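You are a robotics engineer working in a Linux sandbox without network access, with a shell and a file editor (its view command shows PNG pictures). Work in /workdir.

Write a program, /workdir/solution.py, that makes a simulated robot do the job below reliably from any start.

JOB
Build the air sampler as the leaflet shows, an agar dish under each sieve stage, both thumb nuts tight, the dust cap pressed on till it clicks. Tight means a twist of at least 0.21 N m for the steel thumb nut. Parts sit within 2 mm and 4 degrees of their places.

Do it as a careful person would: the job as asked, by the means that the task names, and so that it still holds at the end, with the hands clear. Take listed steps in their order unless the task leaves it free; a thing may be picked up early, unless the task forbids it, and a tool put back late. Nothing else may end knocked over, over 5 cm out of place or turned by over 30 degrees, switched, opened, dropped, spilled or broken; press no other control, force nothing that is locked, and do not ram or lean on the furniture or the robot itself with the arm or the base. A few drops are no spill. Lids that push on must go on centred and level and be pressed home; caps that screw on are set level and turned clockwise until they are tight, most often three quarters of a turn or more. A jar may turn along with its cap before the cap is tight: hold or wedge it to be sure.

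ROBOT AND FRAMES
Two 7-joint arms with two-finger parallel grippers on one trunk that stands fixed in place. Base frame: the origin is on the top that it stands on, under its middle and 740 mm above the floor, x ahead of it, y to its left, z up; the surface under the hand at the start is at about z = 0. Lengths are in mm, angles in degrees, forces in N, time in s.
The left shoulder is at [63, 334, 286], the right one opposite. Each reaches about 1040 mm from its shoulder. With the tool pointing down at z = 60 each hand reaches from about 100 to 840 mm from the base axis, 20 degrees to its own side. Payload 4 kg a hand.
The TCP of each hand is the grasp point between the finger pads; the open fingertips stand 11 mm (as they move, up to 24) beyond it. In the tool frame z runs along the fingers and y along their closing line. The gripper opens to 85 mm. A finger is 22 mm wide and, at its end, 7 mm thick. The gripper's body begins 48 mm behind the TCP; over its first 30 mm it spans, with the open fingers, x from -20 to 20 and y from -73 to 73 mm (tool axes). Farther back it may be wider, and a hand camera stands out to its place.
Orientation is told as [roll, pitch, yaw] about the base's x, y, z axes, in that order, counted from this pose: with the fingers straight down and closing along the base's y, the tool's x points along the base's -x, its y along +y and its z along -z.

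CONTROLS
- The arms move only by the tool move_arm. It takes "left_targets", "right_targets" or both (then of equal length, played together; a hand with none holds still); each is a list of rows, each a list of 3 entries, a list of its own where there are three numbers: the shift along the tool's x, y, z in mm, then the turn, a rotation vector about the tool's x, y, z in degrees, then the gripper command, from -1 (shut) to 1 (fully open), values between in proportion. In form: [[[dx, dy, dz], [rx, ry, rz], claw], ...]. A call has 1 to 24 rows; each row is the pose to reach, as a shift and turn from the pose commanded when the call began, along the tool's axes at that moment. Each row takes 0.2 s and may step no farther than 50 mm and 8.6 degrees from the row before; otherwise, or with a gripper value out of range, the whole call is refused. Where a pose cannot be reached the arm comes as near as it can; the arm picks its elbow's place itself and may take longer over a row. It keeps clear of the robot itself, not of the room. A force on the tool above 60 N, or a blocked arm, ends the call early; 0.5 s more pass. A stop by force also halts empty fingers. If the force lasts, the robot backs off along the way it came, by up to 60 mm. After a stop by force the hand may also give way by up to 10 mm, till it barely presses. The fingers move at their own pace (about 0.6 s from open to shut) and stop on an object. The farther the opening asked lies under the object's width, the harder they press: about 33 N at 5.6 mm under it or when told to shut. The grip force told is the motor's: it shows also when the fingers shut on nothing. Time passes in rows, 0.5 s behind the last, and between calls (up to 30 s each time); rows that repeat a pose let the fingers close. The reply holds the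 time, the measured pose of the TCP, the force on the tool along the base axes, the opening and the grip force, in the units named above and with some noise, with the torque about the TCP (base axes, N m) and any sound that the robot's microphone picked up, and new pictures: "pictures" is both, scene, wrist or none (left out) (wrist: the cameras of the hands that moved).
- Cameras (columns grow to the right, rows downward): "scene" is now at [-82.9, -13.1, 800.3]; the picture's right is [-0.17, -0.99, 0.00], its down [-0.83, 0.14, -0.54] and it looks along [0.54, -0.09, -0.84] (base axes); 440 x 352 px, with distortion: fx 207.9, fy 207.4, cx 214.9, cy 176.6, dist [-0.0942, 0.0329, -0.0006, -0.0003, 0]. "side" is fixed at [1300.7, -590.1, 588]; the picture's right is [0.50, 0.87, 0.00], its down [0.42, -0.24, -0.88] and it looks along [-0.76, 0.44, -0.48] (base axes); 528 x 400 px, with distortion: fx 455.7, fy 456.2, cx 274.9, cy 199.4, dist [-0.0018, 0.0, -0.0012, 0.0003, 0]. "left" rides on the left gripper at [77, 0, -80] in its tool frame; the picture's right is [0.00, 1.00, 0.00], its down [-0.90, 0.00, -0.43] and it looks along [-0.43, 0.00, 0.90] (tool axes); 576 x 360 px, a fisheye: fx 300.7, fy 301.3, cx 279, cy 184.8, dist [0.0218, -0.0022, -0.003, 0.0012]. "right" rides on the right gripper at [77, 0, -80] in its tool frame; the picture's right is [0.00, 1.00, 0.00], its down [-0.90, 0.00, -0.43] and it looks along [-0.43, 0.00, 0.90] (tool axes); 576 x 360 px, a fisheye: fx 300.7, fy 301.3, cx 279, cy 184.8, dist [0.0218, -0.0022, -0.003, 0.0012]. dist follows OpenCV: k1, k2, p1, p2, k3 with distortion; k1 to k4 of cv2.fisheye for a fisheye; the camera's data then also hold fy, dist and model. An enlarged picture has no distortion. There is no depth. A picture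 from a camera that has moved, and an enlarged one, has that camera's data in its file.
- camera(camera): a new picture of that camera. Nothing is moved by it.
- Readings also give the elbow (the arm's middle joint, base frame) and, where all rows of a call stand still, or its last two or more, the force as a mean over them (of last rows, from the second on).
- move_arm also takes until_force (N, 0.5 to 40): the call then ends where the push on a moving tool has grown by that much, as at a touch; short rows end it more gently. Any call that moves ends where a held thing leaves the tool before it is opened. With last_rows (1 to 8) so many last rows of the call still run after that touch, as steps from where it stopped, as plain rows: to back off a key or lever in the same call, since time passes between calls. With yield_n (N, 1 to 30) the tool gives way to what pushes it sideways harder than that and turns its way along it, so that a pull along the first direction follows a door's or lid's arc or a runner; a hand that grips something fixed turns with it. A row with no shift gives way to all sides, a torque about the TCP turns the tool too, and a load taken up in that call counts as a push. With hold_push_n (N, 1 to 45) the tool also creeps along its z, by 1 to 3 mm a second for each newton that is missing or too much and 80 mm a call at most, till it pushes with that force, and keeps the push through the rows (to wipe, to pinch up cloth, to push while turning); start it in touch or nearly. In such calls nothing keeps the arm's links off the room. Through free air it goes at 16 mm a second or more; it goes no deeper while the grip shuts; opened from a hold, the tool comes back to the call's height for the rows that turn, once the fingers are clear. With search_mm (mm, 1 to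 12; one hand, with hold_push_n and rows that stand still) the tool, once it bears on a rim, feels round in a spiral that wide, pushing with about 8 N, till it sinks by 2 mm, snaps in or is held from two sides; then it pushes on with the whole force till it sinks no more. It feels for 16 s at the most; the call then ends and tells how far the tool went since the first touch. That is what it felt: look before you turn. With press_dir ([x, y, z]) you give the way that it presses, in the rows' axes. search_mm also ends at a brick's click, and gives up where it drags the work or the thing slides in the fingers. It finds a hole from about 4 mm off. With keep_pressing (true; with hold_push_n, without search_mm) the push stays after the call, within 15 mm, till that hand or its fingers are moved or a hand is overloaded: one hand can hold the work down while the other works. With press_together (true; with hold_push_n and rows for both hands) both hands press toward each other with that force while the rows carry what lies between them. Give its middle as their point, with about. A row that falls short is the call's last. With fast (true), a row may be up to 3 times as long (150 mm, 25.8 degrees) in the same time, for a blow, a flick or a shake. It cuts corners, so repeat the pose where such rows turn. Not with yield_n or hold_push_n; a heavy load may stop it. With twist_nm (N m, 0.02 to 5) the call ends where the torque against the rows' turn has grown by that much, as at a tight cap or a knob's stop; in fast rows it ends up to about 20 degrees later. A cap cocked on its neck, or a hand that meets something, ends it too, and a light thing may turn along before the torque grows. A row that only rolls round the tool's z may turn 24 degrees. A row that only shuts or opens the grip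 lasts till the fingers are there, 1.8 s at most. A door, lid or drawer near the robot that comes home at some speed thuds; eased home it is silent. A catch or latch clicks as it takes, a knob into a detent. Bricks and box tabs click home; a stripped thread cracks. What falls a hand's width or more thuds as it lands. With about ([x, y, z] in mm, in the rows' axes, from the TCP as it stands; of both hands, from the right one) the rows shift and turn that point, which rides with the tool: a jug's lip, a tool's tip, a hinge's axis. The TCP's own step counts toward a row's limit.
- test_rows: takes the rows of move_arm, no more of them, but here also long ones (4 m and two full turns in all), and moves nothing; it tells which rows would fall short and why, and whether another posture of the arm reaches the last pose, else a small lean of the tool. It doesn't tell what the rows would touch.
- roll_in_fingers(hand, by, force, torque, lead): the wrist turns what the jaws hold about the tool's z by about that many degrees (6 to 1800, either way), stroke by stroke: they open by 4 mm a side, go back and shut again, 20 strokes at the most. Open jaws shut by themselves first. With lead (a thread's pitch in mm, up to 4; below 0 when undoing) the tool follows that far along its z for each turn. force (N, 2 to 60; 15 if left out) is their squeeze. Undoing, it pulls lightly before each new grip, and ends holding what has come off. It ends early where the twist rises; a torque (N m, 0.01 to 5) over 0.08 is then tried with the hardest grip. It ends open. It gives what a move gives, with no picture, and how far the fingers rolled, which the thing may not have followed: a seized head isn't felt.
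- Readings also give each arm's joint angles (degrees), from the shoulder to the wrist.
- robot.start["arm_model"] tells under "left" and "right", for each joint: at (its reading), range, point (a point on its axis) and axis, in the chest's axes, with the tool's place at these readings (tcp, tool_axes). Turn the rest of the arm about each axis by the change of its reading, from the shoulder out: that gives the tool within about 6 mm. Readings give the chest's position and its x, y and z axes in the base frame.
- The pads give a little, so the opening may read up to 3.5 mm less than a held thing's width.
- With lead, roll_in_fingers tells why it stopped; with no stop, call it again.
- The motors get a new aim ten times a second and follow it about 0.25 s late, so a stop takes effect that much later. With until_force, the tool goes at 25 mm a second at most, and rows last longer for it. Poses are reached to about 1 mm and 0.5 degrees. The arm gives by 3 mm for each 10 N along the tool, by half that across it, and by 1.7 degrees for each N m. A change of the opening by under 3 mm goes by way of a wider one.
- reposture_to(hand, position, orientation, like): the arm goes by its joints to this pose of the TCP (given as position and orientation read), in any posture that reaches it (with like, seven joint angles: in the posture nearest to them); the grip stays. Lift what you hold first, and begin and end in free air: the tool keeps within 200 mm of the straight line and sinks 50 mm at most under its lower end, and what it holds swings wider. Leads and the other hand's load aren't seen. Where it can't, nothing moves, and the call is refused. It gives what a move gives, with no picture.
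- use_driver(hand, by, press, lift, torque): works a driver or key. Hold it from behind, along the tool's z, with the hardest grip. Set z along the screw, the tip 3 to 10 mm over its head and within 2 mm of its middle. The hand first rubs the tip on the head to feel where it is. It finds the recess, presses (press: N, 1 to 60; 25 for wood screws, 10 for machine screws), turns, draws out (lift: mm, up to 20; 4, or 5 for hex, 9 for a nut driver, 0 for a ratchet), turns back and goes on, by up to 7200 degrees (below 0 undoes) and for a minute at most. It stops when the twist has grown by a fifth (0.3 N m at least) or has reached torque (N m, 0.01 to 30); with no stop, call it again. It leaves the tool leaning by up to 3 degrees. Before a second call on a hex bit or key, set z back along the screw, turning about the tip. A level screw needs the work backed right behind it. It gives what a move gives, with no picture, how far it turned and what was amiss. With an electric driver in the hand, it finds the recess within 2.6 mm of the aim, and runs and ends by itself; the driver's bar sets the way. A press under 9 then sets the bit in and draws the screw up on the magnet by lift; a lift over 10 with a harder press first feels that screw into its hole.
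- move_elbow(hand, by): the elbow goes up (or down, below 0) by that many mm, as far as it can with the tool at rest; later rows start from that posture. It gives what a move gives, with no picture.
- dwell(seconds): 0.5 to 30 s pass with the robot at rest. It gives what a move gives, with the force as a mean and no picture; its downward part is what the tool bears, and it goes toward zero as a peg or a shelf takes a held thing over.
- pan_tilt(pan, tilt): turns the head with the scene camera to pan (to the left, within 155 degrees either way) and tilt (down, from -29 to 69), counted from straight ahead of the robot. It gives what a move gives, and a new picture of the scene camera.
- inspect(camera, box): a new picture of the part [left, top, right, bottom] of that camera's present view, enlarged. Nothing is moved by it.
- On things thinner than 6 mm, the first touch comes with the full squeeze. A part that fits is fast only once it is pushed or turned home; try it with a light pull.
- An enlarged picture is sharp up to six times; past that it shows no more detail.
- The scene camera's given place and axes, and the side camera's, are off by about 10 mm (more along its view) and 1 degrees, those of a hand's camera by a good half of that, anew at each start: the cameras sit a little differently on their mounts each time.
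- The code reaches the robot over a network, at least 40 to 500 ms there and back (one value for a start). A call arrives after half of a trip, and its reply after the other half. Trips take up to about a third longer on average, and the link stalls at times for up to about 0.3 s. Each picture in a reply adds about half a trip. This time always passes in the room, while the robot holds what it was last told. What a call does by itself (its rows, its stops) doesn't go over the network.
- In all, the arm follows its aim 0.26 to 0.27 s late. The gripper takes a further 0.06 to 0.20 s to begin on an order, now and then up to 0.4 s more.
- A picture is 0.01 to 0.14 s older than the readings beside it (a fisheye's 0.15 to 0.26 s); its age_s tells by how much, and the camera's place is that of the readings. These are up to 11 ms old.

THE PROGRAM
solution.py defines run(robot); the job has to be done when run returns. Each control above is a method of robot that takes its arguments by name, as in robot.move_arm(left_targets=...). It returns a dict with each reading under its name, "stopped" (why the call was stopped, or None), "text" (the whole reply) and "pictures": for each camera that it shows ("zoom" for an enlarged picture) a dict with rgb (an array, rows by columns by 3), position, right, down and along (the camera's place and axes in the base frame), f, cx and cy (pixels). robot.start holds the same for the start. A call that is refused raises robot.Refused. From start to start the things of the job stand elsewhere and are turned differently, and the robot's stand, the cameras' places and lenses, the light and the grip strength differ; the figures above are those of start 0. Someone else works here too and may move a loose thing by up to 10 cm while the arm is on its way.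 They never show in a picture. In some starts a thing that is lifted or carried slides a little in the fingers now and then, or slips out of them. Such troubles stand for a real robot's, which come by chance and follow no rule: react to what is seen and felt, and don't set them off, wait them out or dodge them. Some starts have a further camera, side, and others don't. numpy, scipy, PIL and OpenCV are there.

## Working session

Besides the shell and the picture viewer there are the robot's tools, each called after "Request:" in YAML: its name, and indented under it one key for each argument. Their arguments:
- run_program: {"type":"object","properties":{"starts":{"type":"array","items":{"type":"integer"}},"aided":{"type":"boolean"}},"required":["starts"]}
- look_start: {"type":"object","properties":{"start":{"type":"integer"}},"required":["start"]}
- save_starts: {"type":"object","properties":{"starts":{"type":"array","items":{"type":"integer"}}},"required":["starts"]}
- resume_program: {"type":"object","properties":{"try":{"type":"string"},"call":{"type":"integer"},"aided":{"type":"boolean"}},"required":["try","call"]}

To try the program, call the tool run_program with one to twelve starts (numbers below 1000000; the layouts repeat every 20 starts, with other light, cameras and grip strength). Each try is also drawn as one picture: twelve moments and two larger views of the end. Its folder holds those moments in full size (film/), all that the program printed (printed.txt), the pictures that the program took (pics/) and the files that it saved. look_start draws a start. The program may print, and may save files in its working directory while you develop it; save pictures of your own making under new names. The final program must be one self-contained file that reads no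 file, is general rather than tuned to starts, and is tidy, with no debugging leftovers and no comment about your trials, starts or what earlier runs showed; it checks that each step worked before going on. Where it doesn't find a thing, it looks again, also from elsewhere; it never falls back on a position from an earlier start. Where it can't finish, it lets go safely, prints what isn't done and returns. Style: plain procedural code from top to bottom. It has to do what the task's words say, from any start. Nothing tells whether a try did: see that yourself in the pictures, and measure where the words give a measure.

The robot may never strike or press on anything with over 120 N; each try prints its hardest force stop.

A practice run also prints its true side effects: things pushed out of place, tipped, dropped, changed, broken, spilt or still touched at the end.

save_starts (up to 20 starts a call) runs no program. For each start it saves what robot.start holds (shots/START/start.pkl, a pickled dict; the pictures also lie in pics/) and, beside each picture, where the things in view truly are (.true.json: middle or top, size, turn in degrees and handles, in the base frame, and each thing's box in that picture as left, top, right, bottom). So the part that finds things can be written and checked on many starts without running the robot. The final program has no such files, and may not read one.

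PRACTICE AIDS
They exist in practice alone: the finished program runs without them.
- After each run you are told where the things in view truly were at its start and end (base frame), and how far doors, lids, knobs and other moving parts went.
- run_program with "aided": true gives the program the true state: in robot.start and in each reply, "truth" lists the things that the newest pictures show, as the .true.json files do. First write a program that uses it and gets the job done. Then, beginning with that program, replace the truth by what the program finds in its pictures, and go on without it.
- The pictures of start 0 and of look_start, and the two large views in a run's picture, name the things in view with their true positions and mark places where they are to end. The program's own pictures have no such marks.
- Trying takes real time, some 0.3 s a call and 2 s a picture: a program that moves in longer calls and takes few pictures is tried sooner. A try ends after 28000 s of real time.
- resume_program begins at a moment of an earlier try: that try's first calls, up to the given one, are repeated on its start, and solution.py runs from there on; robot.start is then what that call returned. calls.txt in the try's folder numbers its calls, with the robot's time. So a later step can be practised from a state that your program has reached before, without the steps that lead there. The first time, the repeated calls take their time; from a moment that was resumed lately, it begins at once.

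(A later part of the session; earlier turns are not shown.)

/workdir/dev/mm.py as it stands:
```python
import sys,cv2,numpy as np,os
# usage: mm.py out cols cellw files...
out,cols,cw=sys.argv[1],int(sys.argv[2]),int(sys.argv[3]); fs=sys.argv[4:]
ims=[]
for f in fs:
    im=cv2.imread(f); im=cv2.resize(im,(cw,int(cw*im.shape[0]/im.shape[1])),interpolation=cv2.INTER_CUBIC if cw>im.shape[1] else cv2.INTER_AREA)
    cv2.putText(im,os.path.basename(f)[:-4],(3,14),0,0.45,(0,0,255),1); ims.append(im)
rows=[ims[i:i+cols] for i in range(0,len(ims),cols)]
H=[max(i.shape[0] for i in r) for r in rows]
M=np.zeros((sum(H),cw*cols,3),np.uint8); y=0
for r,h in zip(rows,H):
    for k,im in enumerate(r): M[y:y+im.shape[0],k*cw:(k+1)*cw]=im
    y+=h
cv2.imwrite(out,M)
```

Request:
run_program:
  starts: [1,5,7,9,13,15,16,18]
  aided: true

```text
start 1: the program ran to its end; ended at 76 s after 30 calls; force stops 0; side effects: none; picture: runs/007_start1/film.png
truly, at the start (base frame, mm): agar dish middle [363.0, 75.0, 7.0], turned -43.0 degrees; blue sieve stage middle [320.0, -4.0, 13.0], turned -147.0 degrees; agar dish middle [267.0, 181.0, 7.0], turned 97.0 degrees; green sieve stage middle [56.0, 211.0, 13.0], turned 31.0 degrees; agar dish middle [225.0, 380.0, 7.0], turned 91.0 degrees; yellow sieve stage middle [237.0, -330.0, 13.0], turned -53.0 degrees; agar dish middle [208.0, 479.0, 7.0], turned 54.0 degrees; orange sieve stage middle [343.0, -232.0, 13.0], turned -94.0 degrees; agar dish middle [365.0, 401.0, 7.0], turned 85.0 degrees; red sieve stage middle [157.0, -238.0, 13.0], turned -29.0 degrees; inlet cone middle [299.0, 373.0, 28.0], turned -180.0 degrees; black yoke middle [127.0, -89.0, 5.0], turned 152.0 degrees; steel thumb nut middle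 [106.0, 96.0, 8.0], turned 73.0 degrees; steel thumb nut middle [284.0, 79.0, 8.0], turned -21.0 degrees; white dust cap middle [139.0, 206.0, 8.0], turned -135.0 degrees
truly, at the end (base frame, mm): agar dish middle [363.0, 75.0, 7.0], turned -43.0 degrees; blue sieve stage middle [320.0, -4.0, 13.0], turned -147.0 degrees; agar dish middle [267.0, 181.0, 7.0], turned 97.0 degrees; green sieve stage middle [56.0, 211.0, 13.0], turned 31.0 degrees; agar dish middle [225.0, 380.0, 7.0], turned 91.0 degrees; yellow sieve stage middle [237.0, -330.0, 13.0], turned -53.0 degrees; agar dish middle [208.0, 479.0, 7.0], turned 54.0 degrees; orange sieve stage middle [343.0, -232.0, 13.0], turned -94.0 degrees; agar dish middle [365.0, 401.0, 7.0], turned 85.0 degrees; red sieve stage middle [157.0, -238.0, 13.0], turned -29.0 degrees; inlet cone middle [299.0, 373.0, 28.0], turned -180.0 degrees; black yoke middle [127.0, -89.0, 5.0], turned 152.0 degrees; steel thumb nut middle [106.0, 96.0, 8.0], turned 73.0 degrees; steel thumb nut middle [284.0, 79.0, 8.0], turned -21.0 degrees; white dust cap middle [139.0, 206.0, 8.0], turned -135.0 degrees
344.   30.   40.] 59.2 [18.7, 33.5, 30.7, 70.1, -48.4, 52.8, 53.6] 0.1 [0.6 0.2 0.4]
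right [ 900. -400.    0.] True [ 762. -320.  344.  330.   40.] 62.8 [42.7, 45.0, 68.6, 68.2, -30.7, 52.6, -16.2] 0.1 [ 0.3 -0.3  0.3]
right [ 600. -400.    0.] True [ 462. -320.  344.  330.   40.] 66.4 [110.4, 30.1, 120.7, 119.3, -15.5, 39.5, -16.1] 0.3 [ 0.6  0.1 -0. ]
right [ 300. -430.    0.] True [ 435. -295.  329.   45.  -15.] 71.5 [51.9, 25.5, 62.1, 84.0, -10.2, 92.5, 54.8] 0.4 [-0.3 -0.3 -0.1]
done 75.6

start 5: the program ran to its end; ended at 73 s after 30 calls; force stops 0; side effects: none; picture: runs/007_start5/film.png
truly, at the start (base frame, mm): agar dish middle [533.0, -283.0, 7.0], turned 10.0 degrees; blue sieve stage middle [90.0, -93.0, 13.0], turned -136.0 degrees; agar dish middle [280.0, -260.0, 7.0], turned -165.0 degrees; green sieve stage middle [202.0, -158.0, 13.0], turned -150.0 degrees; agar dish middle [404.0, -99.0, 7.0], turned 119.0 degrees; yellow sieve stage middle [-83.0, -121.0, 13.0], turned -2.0 degrees; agar dish middle [435.0, -259.0, 7.0], turned -104.0 degrees; orange sieve stage middle [150.0, -259.0, 13.0], turned 120.0 degrees; agar dish middle [607.0, -261.0, 7.0], turned 112.0 degrees; red sieve stage middle [195.0, -50.0, 13.0], turned -40.0 degrees; inlet cone middle [483.0, -24.0, 28.0], turned 156.0 degrees; black yoke middle [335.0, -20.0, 5.0], turned 13.0 degrees; steel thumb nut middle [400.0, -359.0, 8.0], turned -160.0 degrees; steel thumb nut middle [470.0, -168.0, 8.0], turned 158.0 degrees; white dust cap middle [682.0, -310.0, 8.0], turned -6.0 degrees; sampler leaflet middle [320.0, 138.0, 133.0], turned 3.0 degrees
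truly, at the end (base frame, mm): agar dish middle [533.0, -283.0, 7.0], turned 10.0 degrees; blue sieve stage middle [90.0, -93.0, 13.0], turned -136.0 degrees; agar dish middle [280.0, -260.0, 7.0], turned -165.0 degrees; green sieve stage middle [202.0, -158.0, 13.0], turned -150.0 degrees; agar dish middle [404.0, -99.0, 7.0], turned 119.0 degrees; yellow sieve stage middle [-83.0, -121.0, 13.0], turned -2.0 degrees; agar dish middle [435.0, -259.0, 7.0], turned -104.0 degrees; orange sieve stage middle [150.0, -259.0, 13.0], turned 120.0 degrees; agar dish middle [607.0, -261.0, 7.0], turned 112.0 degrees; red sieve stage middle [195.0, -50.0, 13.0], turned -40.0 degrees; inlet cone middle [483.0, -24.0, 28.0], turned 156.0 degrees; black yoke middle [335.0, -20.0, 5.0], turned 13.0 degrees; steel thumb nut middle [400.0, -359.0, 8.0], turned -160.0 degrees; steel thumb nut middle [470.0, -168.0, 8.0], turned 158.0 degrees; white dust cap middle [682.0, -310.0, 8.0], turned -6.0 degrees; sampler leaflet middle [320.0, 138.0, 133.0], turned 3.0 degrees
.   30.   40.] 57.0 [19.2, 33.3, 31.0, 70.8, -48.5, 52.2, 54.0] 0.1 [-0.8  0.9  0.1]
right [ 900. -400.    0.] True [ 762. -320.  344.  330.   40.] 60.4 [42.9, 45.3, 69.2, 68.5, -31.5, 52.4, -15.8] 0.1 [ 0.4 -0.5 -0.7]
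right [ 600. -400.    0.] True [ 462. -320.  344.  330.   40.] 63.8 [110.8, 29.9, 121.0, 119.3, -15.1, 39.4, -16.5] 0.2 [ 0.2 -0.5  0.5]
right [ 300. -430.    0.] True [ 435. -295.  329.   45.  -15.] 68.7 [51.5, 25.6, 61.5, 83.8, -10.0, 92.6, 54.6] 0.4 [-0.2  0.6 -0.1]
done 72.5

start 7: the program ran to its end; ended at 70 s after 30 calls; force stops 0; side effects: none; picture: runs/007_start7/film.png
truly, at the start (base frame, mm): agar dish middle [384.0, -64.0, 7.0], turned 138.0 degrees; blue sieve stage middle [247.0, -342.0, 13.0], turned -104.0 degrees; agar dish middle [316.0, -39.0, 7.0], turned -110.0 degrees; green sieve stage middle [355.0, -294.0, 13.0], turned -34.0 degrees; agar dish middle [267.0, 249.0, 7.0], turned 67.0 degrees; yellow sieve stage middle [258.0, -114.0, 13.0], turned 105.0 degrees; agar dish middle [260.0, 142.0, 7.0], turned 151.0 degrees; orange sieve stage middle [84.0, -136.0, 13.0], turned -3.0 degrees; agar dish middle [144.0, 518.0, 7.0], turned -166.0 degrees; red sieve stage middle [158.0, -232.0, 13.0], turned -5.0 degrees; inlet cone middle [365.0, 414.0, 28.0], turned -163.0 degrees; black yoke middle [59.0, 151.0, 5.0], turned -142.0 degrees; steel thumb nut middle [280.0, 438.0, 8.0], turned 153.0 degrees; steel thumb nut middle [172.0, 266.0, 8.0], turned 128.0 degrees; white dust cap middle [367.0, 149.0, 8.0], turned -128.0 degrees
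truly, at the end (base frame, mm): agar dish middle [384.0, -64.0, 7.0], turned 138.0 degrees; blue sieve stage middle [247.0, -342.0, 13.0], turned -104.0 degrees; agar dish middle [316.0, -39.0, 7.0], turned -110.0 degrees; green sieve stage middle [355.0, -294.0, 13.0], turned -34.0 degrees; agar dish middle [267.0, 249.0, 7.0], turned 67.0 degrees; yellow sieve stage middle [258.0, -114.0, 13.0], turned 105.0 degrees; agar dish middle [260.0, 142.0, 7.0], turned 151.0 degrees; orange sieve stage middle [84.0, -136.0, 13.0], turned -3.0 degrees; agar dish middle [144.0, 518.0, 7.0], turned -166.0 degrees; red sieve stage middle [158.0, -232.0, 13.0], turned -5.0 degrees; inlet cone middle [365.0, 414.0, 28.0], turned -163.0 degrees; black yoke middle [59.0, 151.0, 5.0], turned -142.0 degrees; steel thumb nut middle [280.0, 438.0, 8.0], turned 153.0 degrees; steel thumb nut middle [172.0, 266.0, 8.0], turned 128.0 degrees; white dust cap middle [367.0, 149.0, 8.0], turned -128.0 degrees
.   30.   40.] 55.3 [18.9, 33.7, 31.2, 69.7, -48.2, 53.2, 53.7] 0.1 [ 1.2 -1.3  0.7]
right [ 900. -400.    0.] True [ 762. -320.  344.  330.   40.] 58.6 [42.7, 45.0, 68.7, 68.6, -31.2, 52.2, -15.9] 0.1 [ 0.8 -0.4 -0.3]
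right [ 600. -400.    0.] True [ 462. -320.  344.  330.   40.] 61.8 [110.7, 29.6, 121.2, 119.2, -15.4, 39.3, -15.9] 0.2 [ 1.9 -2.1  1.6]
right [ 300. -430.    0.] True [ 435. -295.  329.   45.  -15.] 66.5 [51.4, 25.4, 61.6, 83.9, -10.0, 92.4, 54.6] 0.4 [ 0.4 -0.8 -0.1]
done 70.2

start 9: the program ran to its end; ended at 50 s after 22 calls; force stops 0; side effects: none; picture: runs/007_start9/film.png
truly, at the start (base frame, mm): agar dish middle [665.0, -161.0, 7.0], turned 98.0 degrees; blue sieve stage middle [88.0, -197.0, 13.0], turned -100.0 degrees; agar dish middle [915.0, -323.0, 7.0], turned -160.0 degrees; green sieve stage middle [386.0, -186.0, 13.0], turned 43.0 degrees; agar dish middle [620.0, -290.0, 7.0], turned -54.0 degrees; yellow sieve stage middle [238.0, -131.0, 13.0], turned 101.0 degrees; agar dish middle [506.0, -330.0, 7.0], turned 171.0 degrees; orange sieve stage middle [642.0, -87.0, 13.0], turned -161.0 degrees; agar dish middle [504.0, -44.0, 7.0], turned 129.0 degrees; red sieve stage middle [224.0, -246.0, 13.0], turned -162.0 degrees; inlet cone middle [416.0, -300.0, 28.0], turned 147.0 degrees; black yoke middle [910.0, -197.0, 5.0], turned -173.0 degrees; steel thumb nut middle [501.0, -254.0, 8.0], turned -82.0 degrees; steel thumb nut middle [771.0, -355.0, 8.0], turned 79.0 degrees; white dust cap middle [735.0, -43.0, 8.0], turned 178.0 degrees; sampler leaflet middle [634.0, 154.0, 133.0], turned 0.0 degrees
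truly, at the end (base frame, mm): agar dish middle [665.0, -161.0, 7.0], turned 98.0 degrees; blue sieve stage middle [88.0, -197.0, 13.0], turned -100.0 degrees; agar dish middle [915.0, -323.0, 7.0], turned -160.0 degrees; green sieve stage middle [386.0, -186.0, 13.0], turned 43.0 degrees; agar dish middle [620.0, -290.0, 7.0], turned -54.0 degrees; yellow sieve stage middle [238.0, -131.0, 13.0], turned 101.0 degrees; agar dish middle [506.0, -330.0, 7.0], turned 171.0 degrees; orange sieve stage middle [642.0, -87.0, 13.0], turned -161.0 degrees; agar dish middle [504.0, -44.0, 7.0], turned 129.0 degrees; red sieve stage middle [224.0, -246.0, 13.0], turned -162.0 degrees; inlet cone middle [416.0, -300.0, 28.0], turned 147.0 degrees; black yoke middle [910.0, -197.0, 5.0], turned -173.0 degrees; steel thumb nut middle [501.0, -254.0, 8.0], turned -82.0 degrees; steel thumb nut middle [771.0, -355.0, 8.0], turned 79.0 degrees; white dust cap middle [735.0, -43.0, 8.0], turned 178.0 degrees
 344.   30.   40.] 35.7 [23.3, 35.1, 40.2, 70.1, -54.8, 56.3, 56.7] 0.1 [ 1.  -1.1  1.6]
right [ 900. -400.    0.] True [ 762. -320.  344.  330.   40.] 38.9 [44.2, 47.7, 75.0, 68.5, -37.9, 54.8, -12.4] 0.1 [-0.1  1.1 -1. ]
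right [ 600. -400.    0.] True [ 462. -320.  344.  330.   40.] 42.0 [106.6, 34.1, 121.7, 119.1, -23.9, 42.1, -7.9] 0.2 [0.9 1.5 0.1]
right [ 300. -430.    0.] True [ 435. -295.  329.   45.  -15.] 46.6 [52.5, 26.3, 63.9, 83.7, -11.1, 93.0, 55.9] 0.4 [-0.1  0.4  0.5]
done 50.3

start 13: the program ran to its end; ended at 70 s after 30 calls; force stops 0; side effects: none; picture: runs/007_start13/film.png
truly, at the start (base frame, mm): agar dish middle [133.0, -5.0, 7.0], turned -137.0 degrees; blue sieve stage middle [319.0, -345.0, 13.0], turned -151.0 degrees; agar dish middle [305.0, -180.0, 7.0], turned -125.0 degrees; green sieve stage middle [101.0, -209.0, 13.0], turned -143.0 degrees; agar dish middle [183.0, 260.0, 7.0], turned 158.0 degrees; yellow sieve stage middle [143.0, -567.0, 13.0], turned -42.0 degrees; agar dish middle [168.0, 343.0, 7.0], turned 118.0 degrees; orange sieve stage middle [164.0, -353.0, 13.0], turned 145.0 degrees; agar dish middle [173.0, 68.0, 7.0], turned 153.0 degrees; red sieve stage middle [243.0, -467.0, 13.0], turned 147.0 degrees; inlet cone middle [390.0, -148.0, 28.0], turned -104.0 degrees; black yoke middle [40.0, 162.0, 5.0], turned 69.0 degrees; steel thumb nut middle [339.0, -76.0, 8.0], turned -154.0 degrees; steel thumb nut middle [274.0, -73.0, 8.0], turned -43.0 degrees; white dust cap middle [320.0, 80.0, 8.0], turned -62.0 degrees
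truly, at the end (base frame, mm): agar dish middle [133.0, -5.0, 7.0], turned -137.0 degrees; blue sieve stage middle [319.0, -345.0, 13.0], turned -151.0 degrees; agar dish middle [305.0, -180.0, 7.0], turned -125.0 degrees; green sieve stage middle [101.0, -209.0, 13.0], turned -143.0 degrees; agar dish middle [183.0, 260.0, 7.0], turned 158.0 degrees; yellow sieve stage middle [143.0, -567.0, 13.0], turned -42.0 degrees; agar dish middle [168.0, 343.0, 7.0], turned 118.0 degrees; orange sieve stage middle [164.0, -353.0, 13.0], turned 145.0 degrees; agar dish middle [173.0, 68.0, 7.0], turned 153.0 degrees; red sieve stage middle [243.0, -467.0, 13.0], turned 147.0 degrees; inlet cone middle [390.0, -148.0, 28.0], turned -104.0 degrees; black yoke middle [40.0, 162.0, 5.0], turned 69.0 degrees; steel thumb nut middle [339.0, -76.0, 8.0], turned -154.0 degrees; steel thumb nut middle [274.0, -73.0, 8.0], turned -43.0 degrees; white dust cap middle [320.0, 80.0, 8.0], turned -62.0 degrees
.   30.   40.] 55.5 [19.2, 33.5, 31.3, 70.4, -48.6, 52.5, 53.6] 0.1 [ 0.6  0.  -0.5]
right [ 900. -400.    0.] True [ 762. -320.  344.  330.   40.] 58.7 [42.8, 45.0, 68.8, 68.5, -31.0, 52.3, -15.8] 0.1 [-0.   0.1 -0. ]
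right [ 600. -400.    0.] True [ 462. -320.  344.  330.   40.] 61.9 [110.6, 30.1, 120.9, 119.5, -15.5, 39.3, -16.2] 0.3 [ 0.2 -0.5 -0.4]
right [ 300. -430.    0.] True [ 435. -295.  329.   45.  -15.] 66.5 [51.5, 25.6, 61.8, 83.7, -10.1, 92.7, 55.1] 0.4 [-0.1 -0.3  0.1]
done 70.1

start 15: the program ran to its end; ended at 52 s after 22 calls; force stops 0; side effects: none; picture: runs/007_start15/film.png
truly, at the start (base frame, mm): agar dish middle [290.0, -350.0, 7.0], turned -149.0 degrees; blue sieve stage middle [151.0, -170.0, 13.0], turned -164.0 degrees; agar dish middle [324.0, -187.0, 7.0], turned 41.0 degrees; green sieve stage middle [396.0, 4.0, 13.0], turned 62.0 degrees; agar dish middle [587.0, -362.0, 7.0], turned -125.0 degrees; yellow sieve stage middle [33.0, -165.0, 13.0], turned -19.0 degrees; agar dish middle [365.0, -89.0, 7.0], turned 156.0 degrees; orange sieve stage middle [123.0, -64.0, 13.0], turned 123.0 degrees; agar dish middle [630.0, -211.0, 7.0], turned 39.0 degrees; red sieve stage middle [194.0, -346.0, 13.0], turned -54.0 degrees; inlet cone middle [532.0, -64.0, 28.0], turned 123.0 degrees; black yoke middle [667.0, -106.0, 5.0], turned 154.0 degrees; steel thumb nut middle [764.0, -364.0, 8.0], turned 22.0 degrees; steel thumb nut middle [867.0, -337.0, 8.0], turned -119.0 degrees; white dust cap middle [404.0, -323.0, 8.0], turned -18.0 degrees; sampler leaflet middle [473.0, 201.0, 133.0], turned 14.0 degrees
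truly, at the end (base frame, mm): agar dish middle [290.0, -350.0, 7.0], turned -149.0 degrees; blue sieve stage middle [151.0, -170.0, 13.0], turned -164.0 degrees; agar dish middle [324.0, -187.0, 7.0], turned 41.0 degrees; green sieve stage middle [396.0, 4.0, 13.0], turned 62.0 degrees; agar dish middle [587.0, -362.0, 7.0], turned -125.0 degrees; yellow sieve stage middle [33.0, -165.0, 13.0], turned -19.0 degrees; agar dish middle [365.0, -89.0, 7.0], turned 156.0 degrees; orange sieve stage middle [123.0, -64.0, 13.0], turned 123.0 degrees; agar dish middle [630.0, -211.0, 7.0], turned 39.0 degrees; red sieve stage middle [194.0, -346.0, 13.0], turned -54.0 degrees; inlet cone middle [532.0, -64.0, 28.0], turned 123.0 degrees; black yoke middle [667.0, -106.0, 5.0], turned 154.0 degrees; steel thumb nut middle [764.0, -364.0, 8.0], turned 22.0 degrees; steel thumb nut middle [867.0, -337.0, 8.0], turned -119.0 degrees; white dust cap middle [404.0, -323.0, 8.0], turned -18.0 degrees; sampler leaflet middle [473.0, 201.0, 133.0], turned 14.0 degrees
44.   30.   40.] 36.7 [14.9, 32.6, 23.5, 70.0, -43.2, 50.6, 51.2] 0.1 [ 0.1 -0.2  0.2]
right [ 900. -400.    0.] True [ 762. -320.  344.  330.   40.] 40.1 [41.7, 43.1, 63.9, 68.6, -25.2, 50.7, -19.6] 0.1 [-0.   0.2 -0.2]
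right [ 600. -400.    0.] True [ 462. -320.  344.  330.   40.] 43.4 [114.8, 26.4, 120.3, 119.5, -6.6, 37.9, -25.5] 0.3 [ 0.3  0.8 -0.4]
right [ 300. -430.    0.] True [ 435. -295.  329.   45.  -15.] 48.3 [50.5, 25.2, 60.0, 83.7, -9.6, 92.6, 54.2] 0.4 [-0.2  0.  -0.3]
done 51.9

start 16: the program ran to its end; ended at 60 s after 22 calls; force stops 0; side effects: none; picture: runs/007_start16/film.png
truly, at the start (base frame, mm): agar dish middle [870.0, -135.0, 7.0], turned 35.0 degrees; blue sieve stage middle [263.0, -378.0, 13.0], turned 82.0 degrees; agar dish middle [863.0, -266.0, 7.0], turned -23.0 degrees; green sieve stage middle [180.0, -207.0, 13.0], turned 27.0 degrees; agar dish middle [551.0, -294.0, 7.0], turned -47.0 degrees; yellow sieve stage middle [263.0, -296.0, 13.0], turned -77.0 degrees; agar dish middle [631.0, -336.0, 7.0], turned 12.0 degrees; orange sieve stage middle [622.0, -93.0, 13.0], turned -171.0 degrees; agar dish middle [544.0, -358.0, 7.0], turned 85.0 degrees; red sieve stage middle [245.0, -8.0, 13.0], turned -76.0 degrees; inlet cone middle [419.0, -195.0, 28.0], turned 179.0 degrees; black yoke middle [1013.0, -294.0, 5.0], turned 12.0 degrees; steel thumb nut middle [728.0, -207.0, 8.0], turned 20.0 degrees; steel thumb nut middle [780.0, -273.0, 8.0], turned -23.0 degrees; white dust cap middle [794.0, -77.0, 8.0], turned 98.0 degrees; sampler leaflet middle [558.0, 164.0, 133.0], turned 13.0 degrees
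truly, at the end (base frame, mm): agar dish middle [870.0, -135.0, 7.0], turned 35.0 degrees; blue sieve stage middle [263.0, -378.0, 13.0], turned 82.0 degrees; agar dish middle [863.0, -266.0, 7.0], turned -23.0 degrees; green sieve stage middle [180.0, -207.0, 13.0], turned 27.0 degrees; agar dish middle [551.0, -294.0, 7.0], turned -47.0 degrees; yellow sieve stage middle [263.0, -296.0, 13.0], turned -77.0 degrees; agar dish middle [631.0, -336.0, 7.0], turned 12.0 degrees; orange sieve stage middle [622.0, -93.0, 13.0], turned -171.0 degrees; agar dish middle [544.0, -358.0, 7.0], turned 85.0 degrees; red sieve stage middle [245.0, -8.0, 13.0], turned -76.0 degrees; inlet cone middle [419.0, -195.0, 28.0], turned 179.0 degrees; black yoke middle [1013.0, -294.0, 5.0], turned 12.0 degrees; steel thumb nut middle [728.0, -207.0, 8.0], turned 20.0 degrees; steel thumb nut middle [780.0, -273.0, 8.0], turned -23.0 degrees; white dust cap middle [794.0, -77.0, 8.0], turned 98.0 degrees; sampler leaflet middle [558.0, 164.0, 133.0], turned 13.0 degrees
4.   30.   40.] 41.7 [23.5, 35.0, 40.1, 70.6, -55.0, 55.7, 56.8] 0.1 [ 0.7 -0.4 -0.1]
right [ 900. -400.    0.] True [ 762. -320.  344.  330.   40.] 45.7 [44.3, 47.7, 75.1, 68.6, -37.9, 54.5, -12.0] 0.1 [-0.  -0.2 -0. ]
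right [ 600. -400.    0.] True [ 462. -320.  344.  330.   40.] 49.6 [106.5, 34.5, 122.1, 119.4, -24.4, 42.0, -6.8] 0.3 [-0.   0.1  0.2]
right [ 300. -430.    0.] True [ 435. -295.  329.   45.  -15.] 55.1 [52.6, 26.3, 64.3, 83.9, -11.3, 92.8, 56.2] 0.4 [ 0.  -0.9  0.1]
done 59.8

start 18: the program ran to its end; ended at 81 s after 30 calls; force stops 0; side effects: none; picture: runs/007_start18/film.png
truly, at the start (base frame, mm): agar dish middle [392.0, -40.0, 7.0], turned 143.0 degrees; blue sieve stage middle [362.0, -338.0, 13.0], turned -25.0 degrees; agar dish middle [358.0, 360.0, 7.0], turned -73.0 degrees; green sieve stage middle [78.0, -151.0, 13.0], turned 51.0 degrees; agar dish middle [308.0, 211.0, 7.0], turned 169.0 degrees; yellow sieve stage middle [233.0, -279.0, 13.0], turned -112.0 degrees; agar dish middle [323.0, 72.0, 7.0], turned -31.0 degrees; orange sieve stage middle [242.0, 87.0, 13.0], turned 158.0 degrees; agar dish middle [170.0, 390.0, 7.0], turned 112.0 degrees; red sieve stage middle [353.0, -234.0, 13.0], turned 20.0 degrees; inlet cone middle [271.0, -93.0, 28.0], turned 58.0 degrees; black yoke middle [126.0, 135.0, 5.0], turned 114.0 degrees; steel thumb nut middle [119.0, -4.0, 8.0], turned 1.0 degrees; steel thumb nut middle [5.0, 192.0, 8.0], turned 50.0 degrees; white dust cap middle [365.0, 160.0, 8.0], turned -115.0 degrees
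truly, at the end (base frame, mm): agar dish middle [392.0, -40.0, 7.0], turned 143.0 degrees; blue sieve stage middle [362.0, -338.0, 13.0], turned -25.0 degrees; agar dish middle [358.0, 360.0, 7.0], turned -73.0 degrees; green sieve stage middle [78.0, -151.0, 13.0], turned 51.0 degrees; agar dish middle [308.0, 211.0, 7.0], turned 169.0 degrees; yellow sieve stage middle [233.0, -279.0, 13.0], turned -112.0 degrees; agar dish middle [323.0, 72.0, 7.0], turned -31.0 degrees; orange sieve stage middle [242.0, 87.0, 13.0], turned 158.0 degrees; agar dish middle [170.0, 390.0, 7.0], turned 112.0 degrees; red sieve stage middle [353.0, -234.0, 13.0], turned 20.0 degrees; inlet cone middle [271.0, -93.0, 28.0], turned 58.0 degrees; black yoke middle [126.0, 135.0, 5.0], turned 114.0 degrees; steel thumb nut middle [119.0, -4.0, 8.0], turned 1.0 degrees; steel thumb nut middle [5.0, 192.0, 8.0], turned 50.0 degrees; white dust cap middle [365.0, 160.0, 8.0], turned -115.0 degrees
.   30.   40.] 62.5 [19.2, 33.4, 31.2, 70.6, -48.6, 52.4, 53.9] 0.1 [ 0.5 -0.4 -0.2]
right [ 900. -400.    0.] True [ 762. -320.  344.  330.   40.] 66.5 [42.9, 45.1, 69.0, 68.7, -31.3, 52.1, -16.1] 0.1 [ 0.6  0.1 -0.1]
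right [ 600. -400.    0.] True [ 462. -320.  344.  330.   40.] 70.5 [111.0, 30.0, 121.0, 119.7, -15.4, 39.0, -16.7] 0.3 [ 0.2  0.7 -0.9]
right [ 300. -430.    0.] True [ 435. -295.  329.   45.  -15.] 76.0 [51.5, 25.7, 61.7, 83.7, -10.1, 92.8, 55.0] 0.3 [-0.4 -0.5 -0. ]
done 80.5
```

```bash
cd /workdir; rm -f dev/a.png; ls runs/007_start15/pics/*.png; python3 dev/mm.py dev/a.png 3 576 runs/007_start15/pics/*zoom.png
```

```text
runs/007_start15/pics/000_left.png
runs/007_start15/pics/000_right.png
runs/007_start15/pics/000_scene.png
runs/007_start15/pics/000_side.png
runs/007_start15/pics/005_scene.png
runs/007_start15/pics/006_zoom.png
runs/007_start15/pics/007_scene.png
runs/007_start15/pics/008_zoom.png
runs/007_start15/pics/012_zoom.png
runs/007_start15/pics/015_zoom.png
runs/007_start15/pics/017_zoom.png
runs/007_start15/pics/020_zoom.png
runs/007_start15/pics/022_zoom.png
runs/007_start15/pics/025_zoom.png
runs/007_start15/pics/027_zoom.png
```

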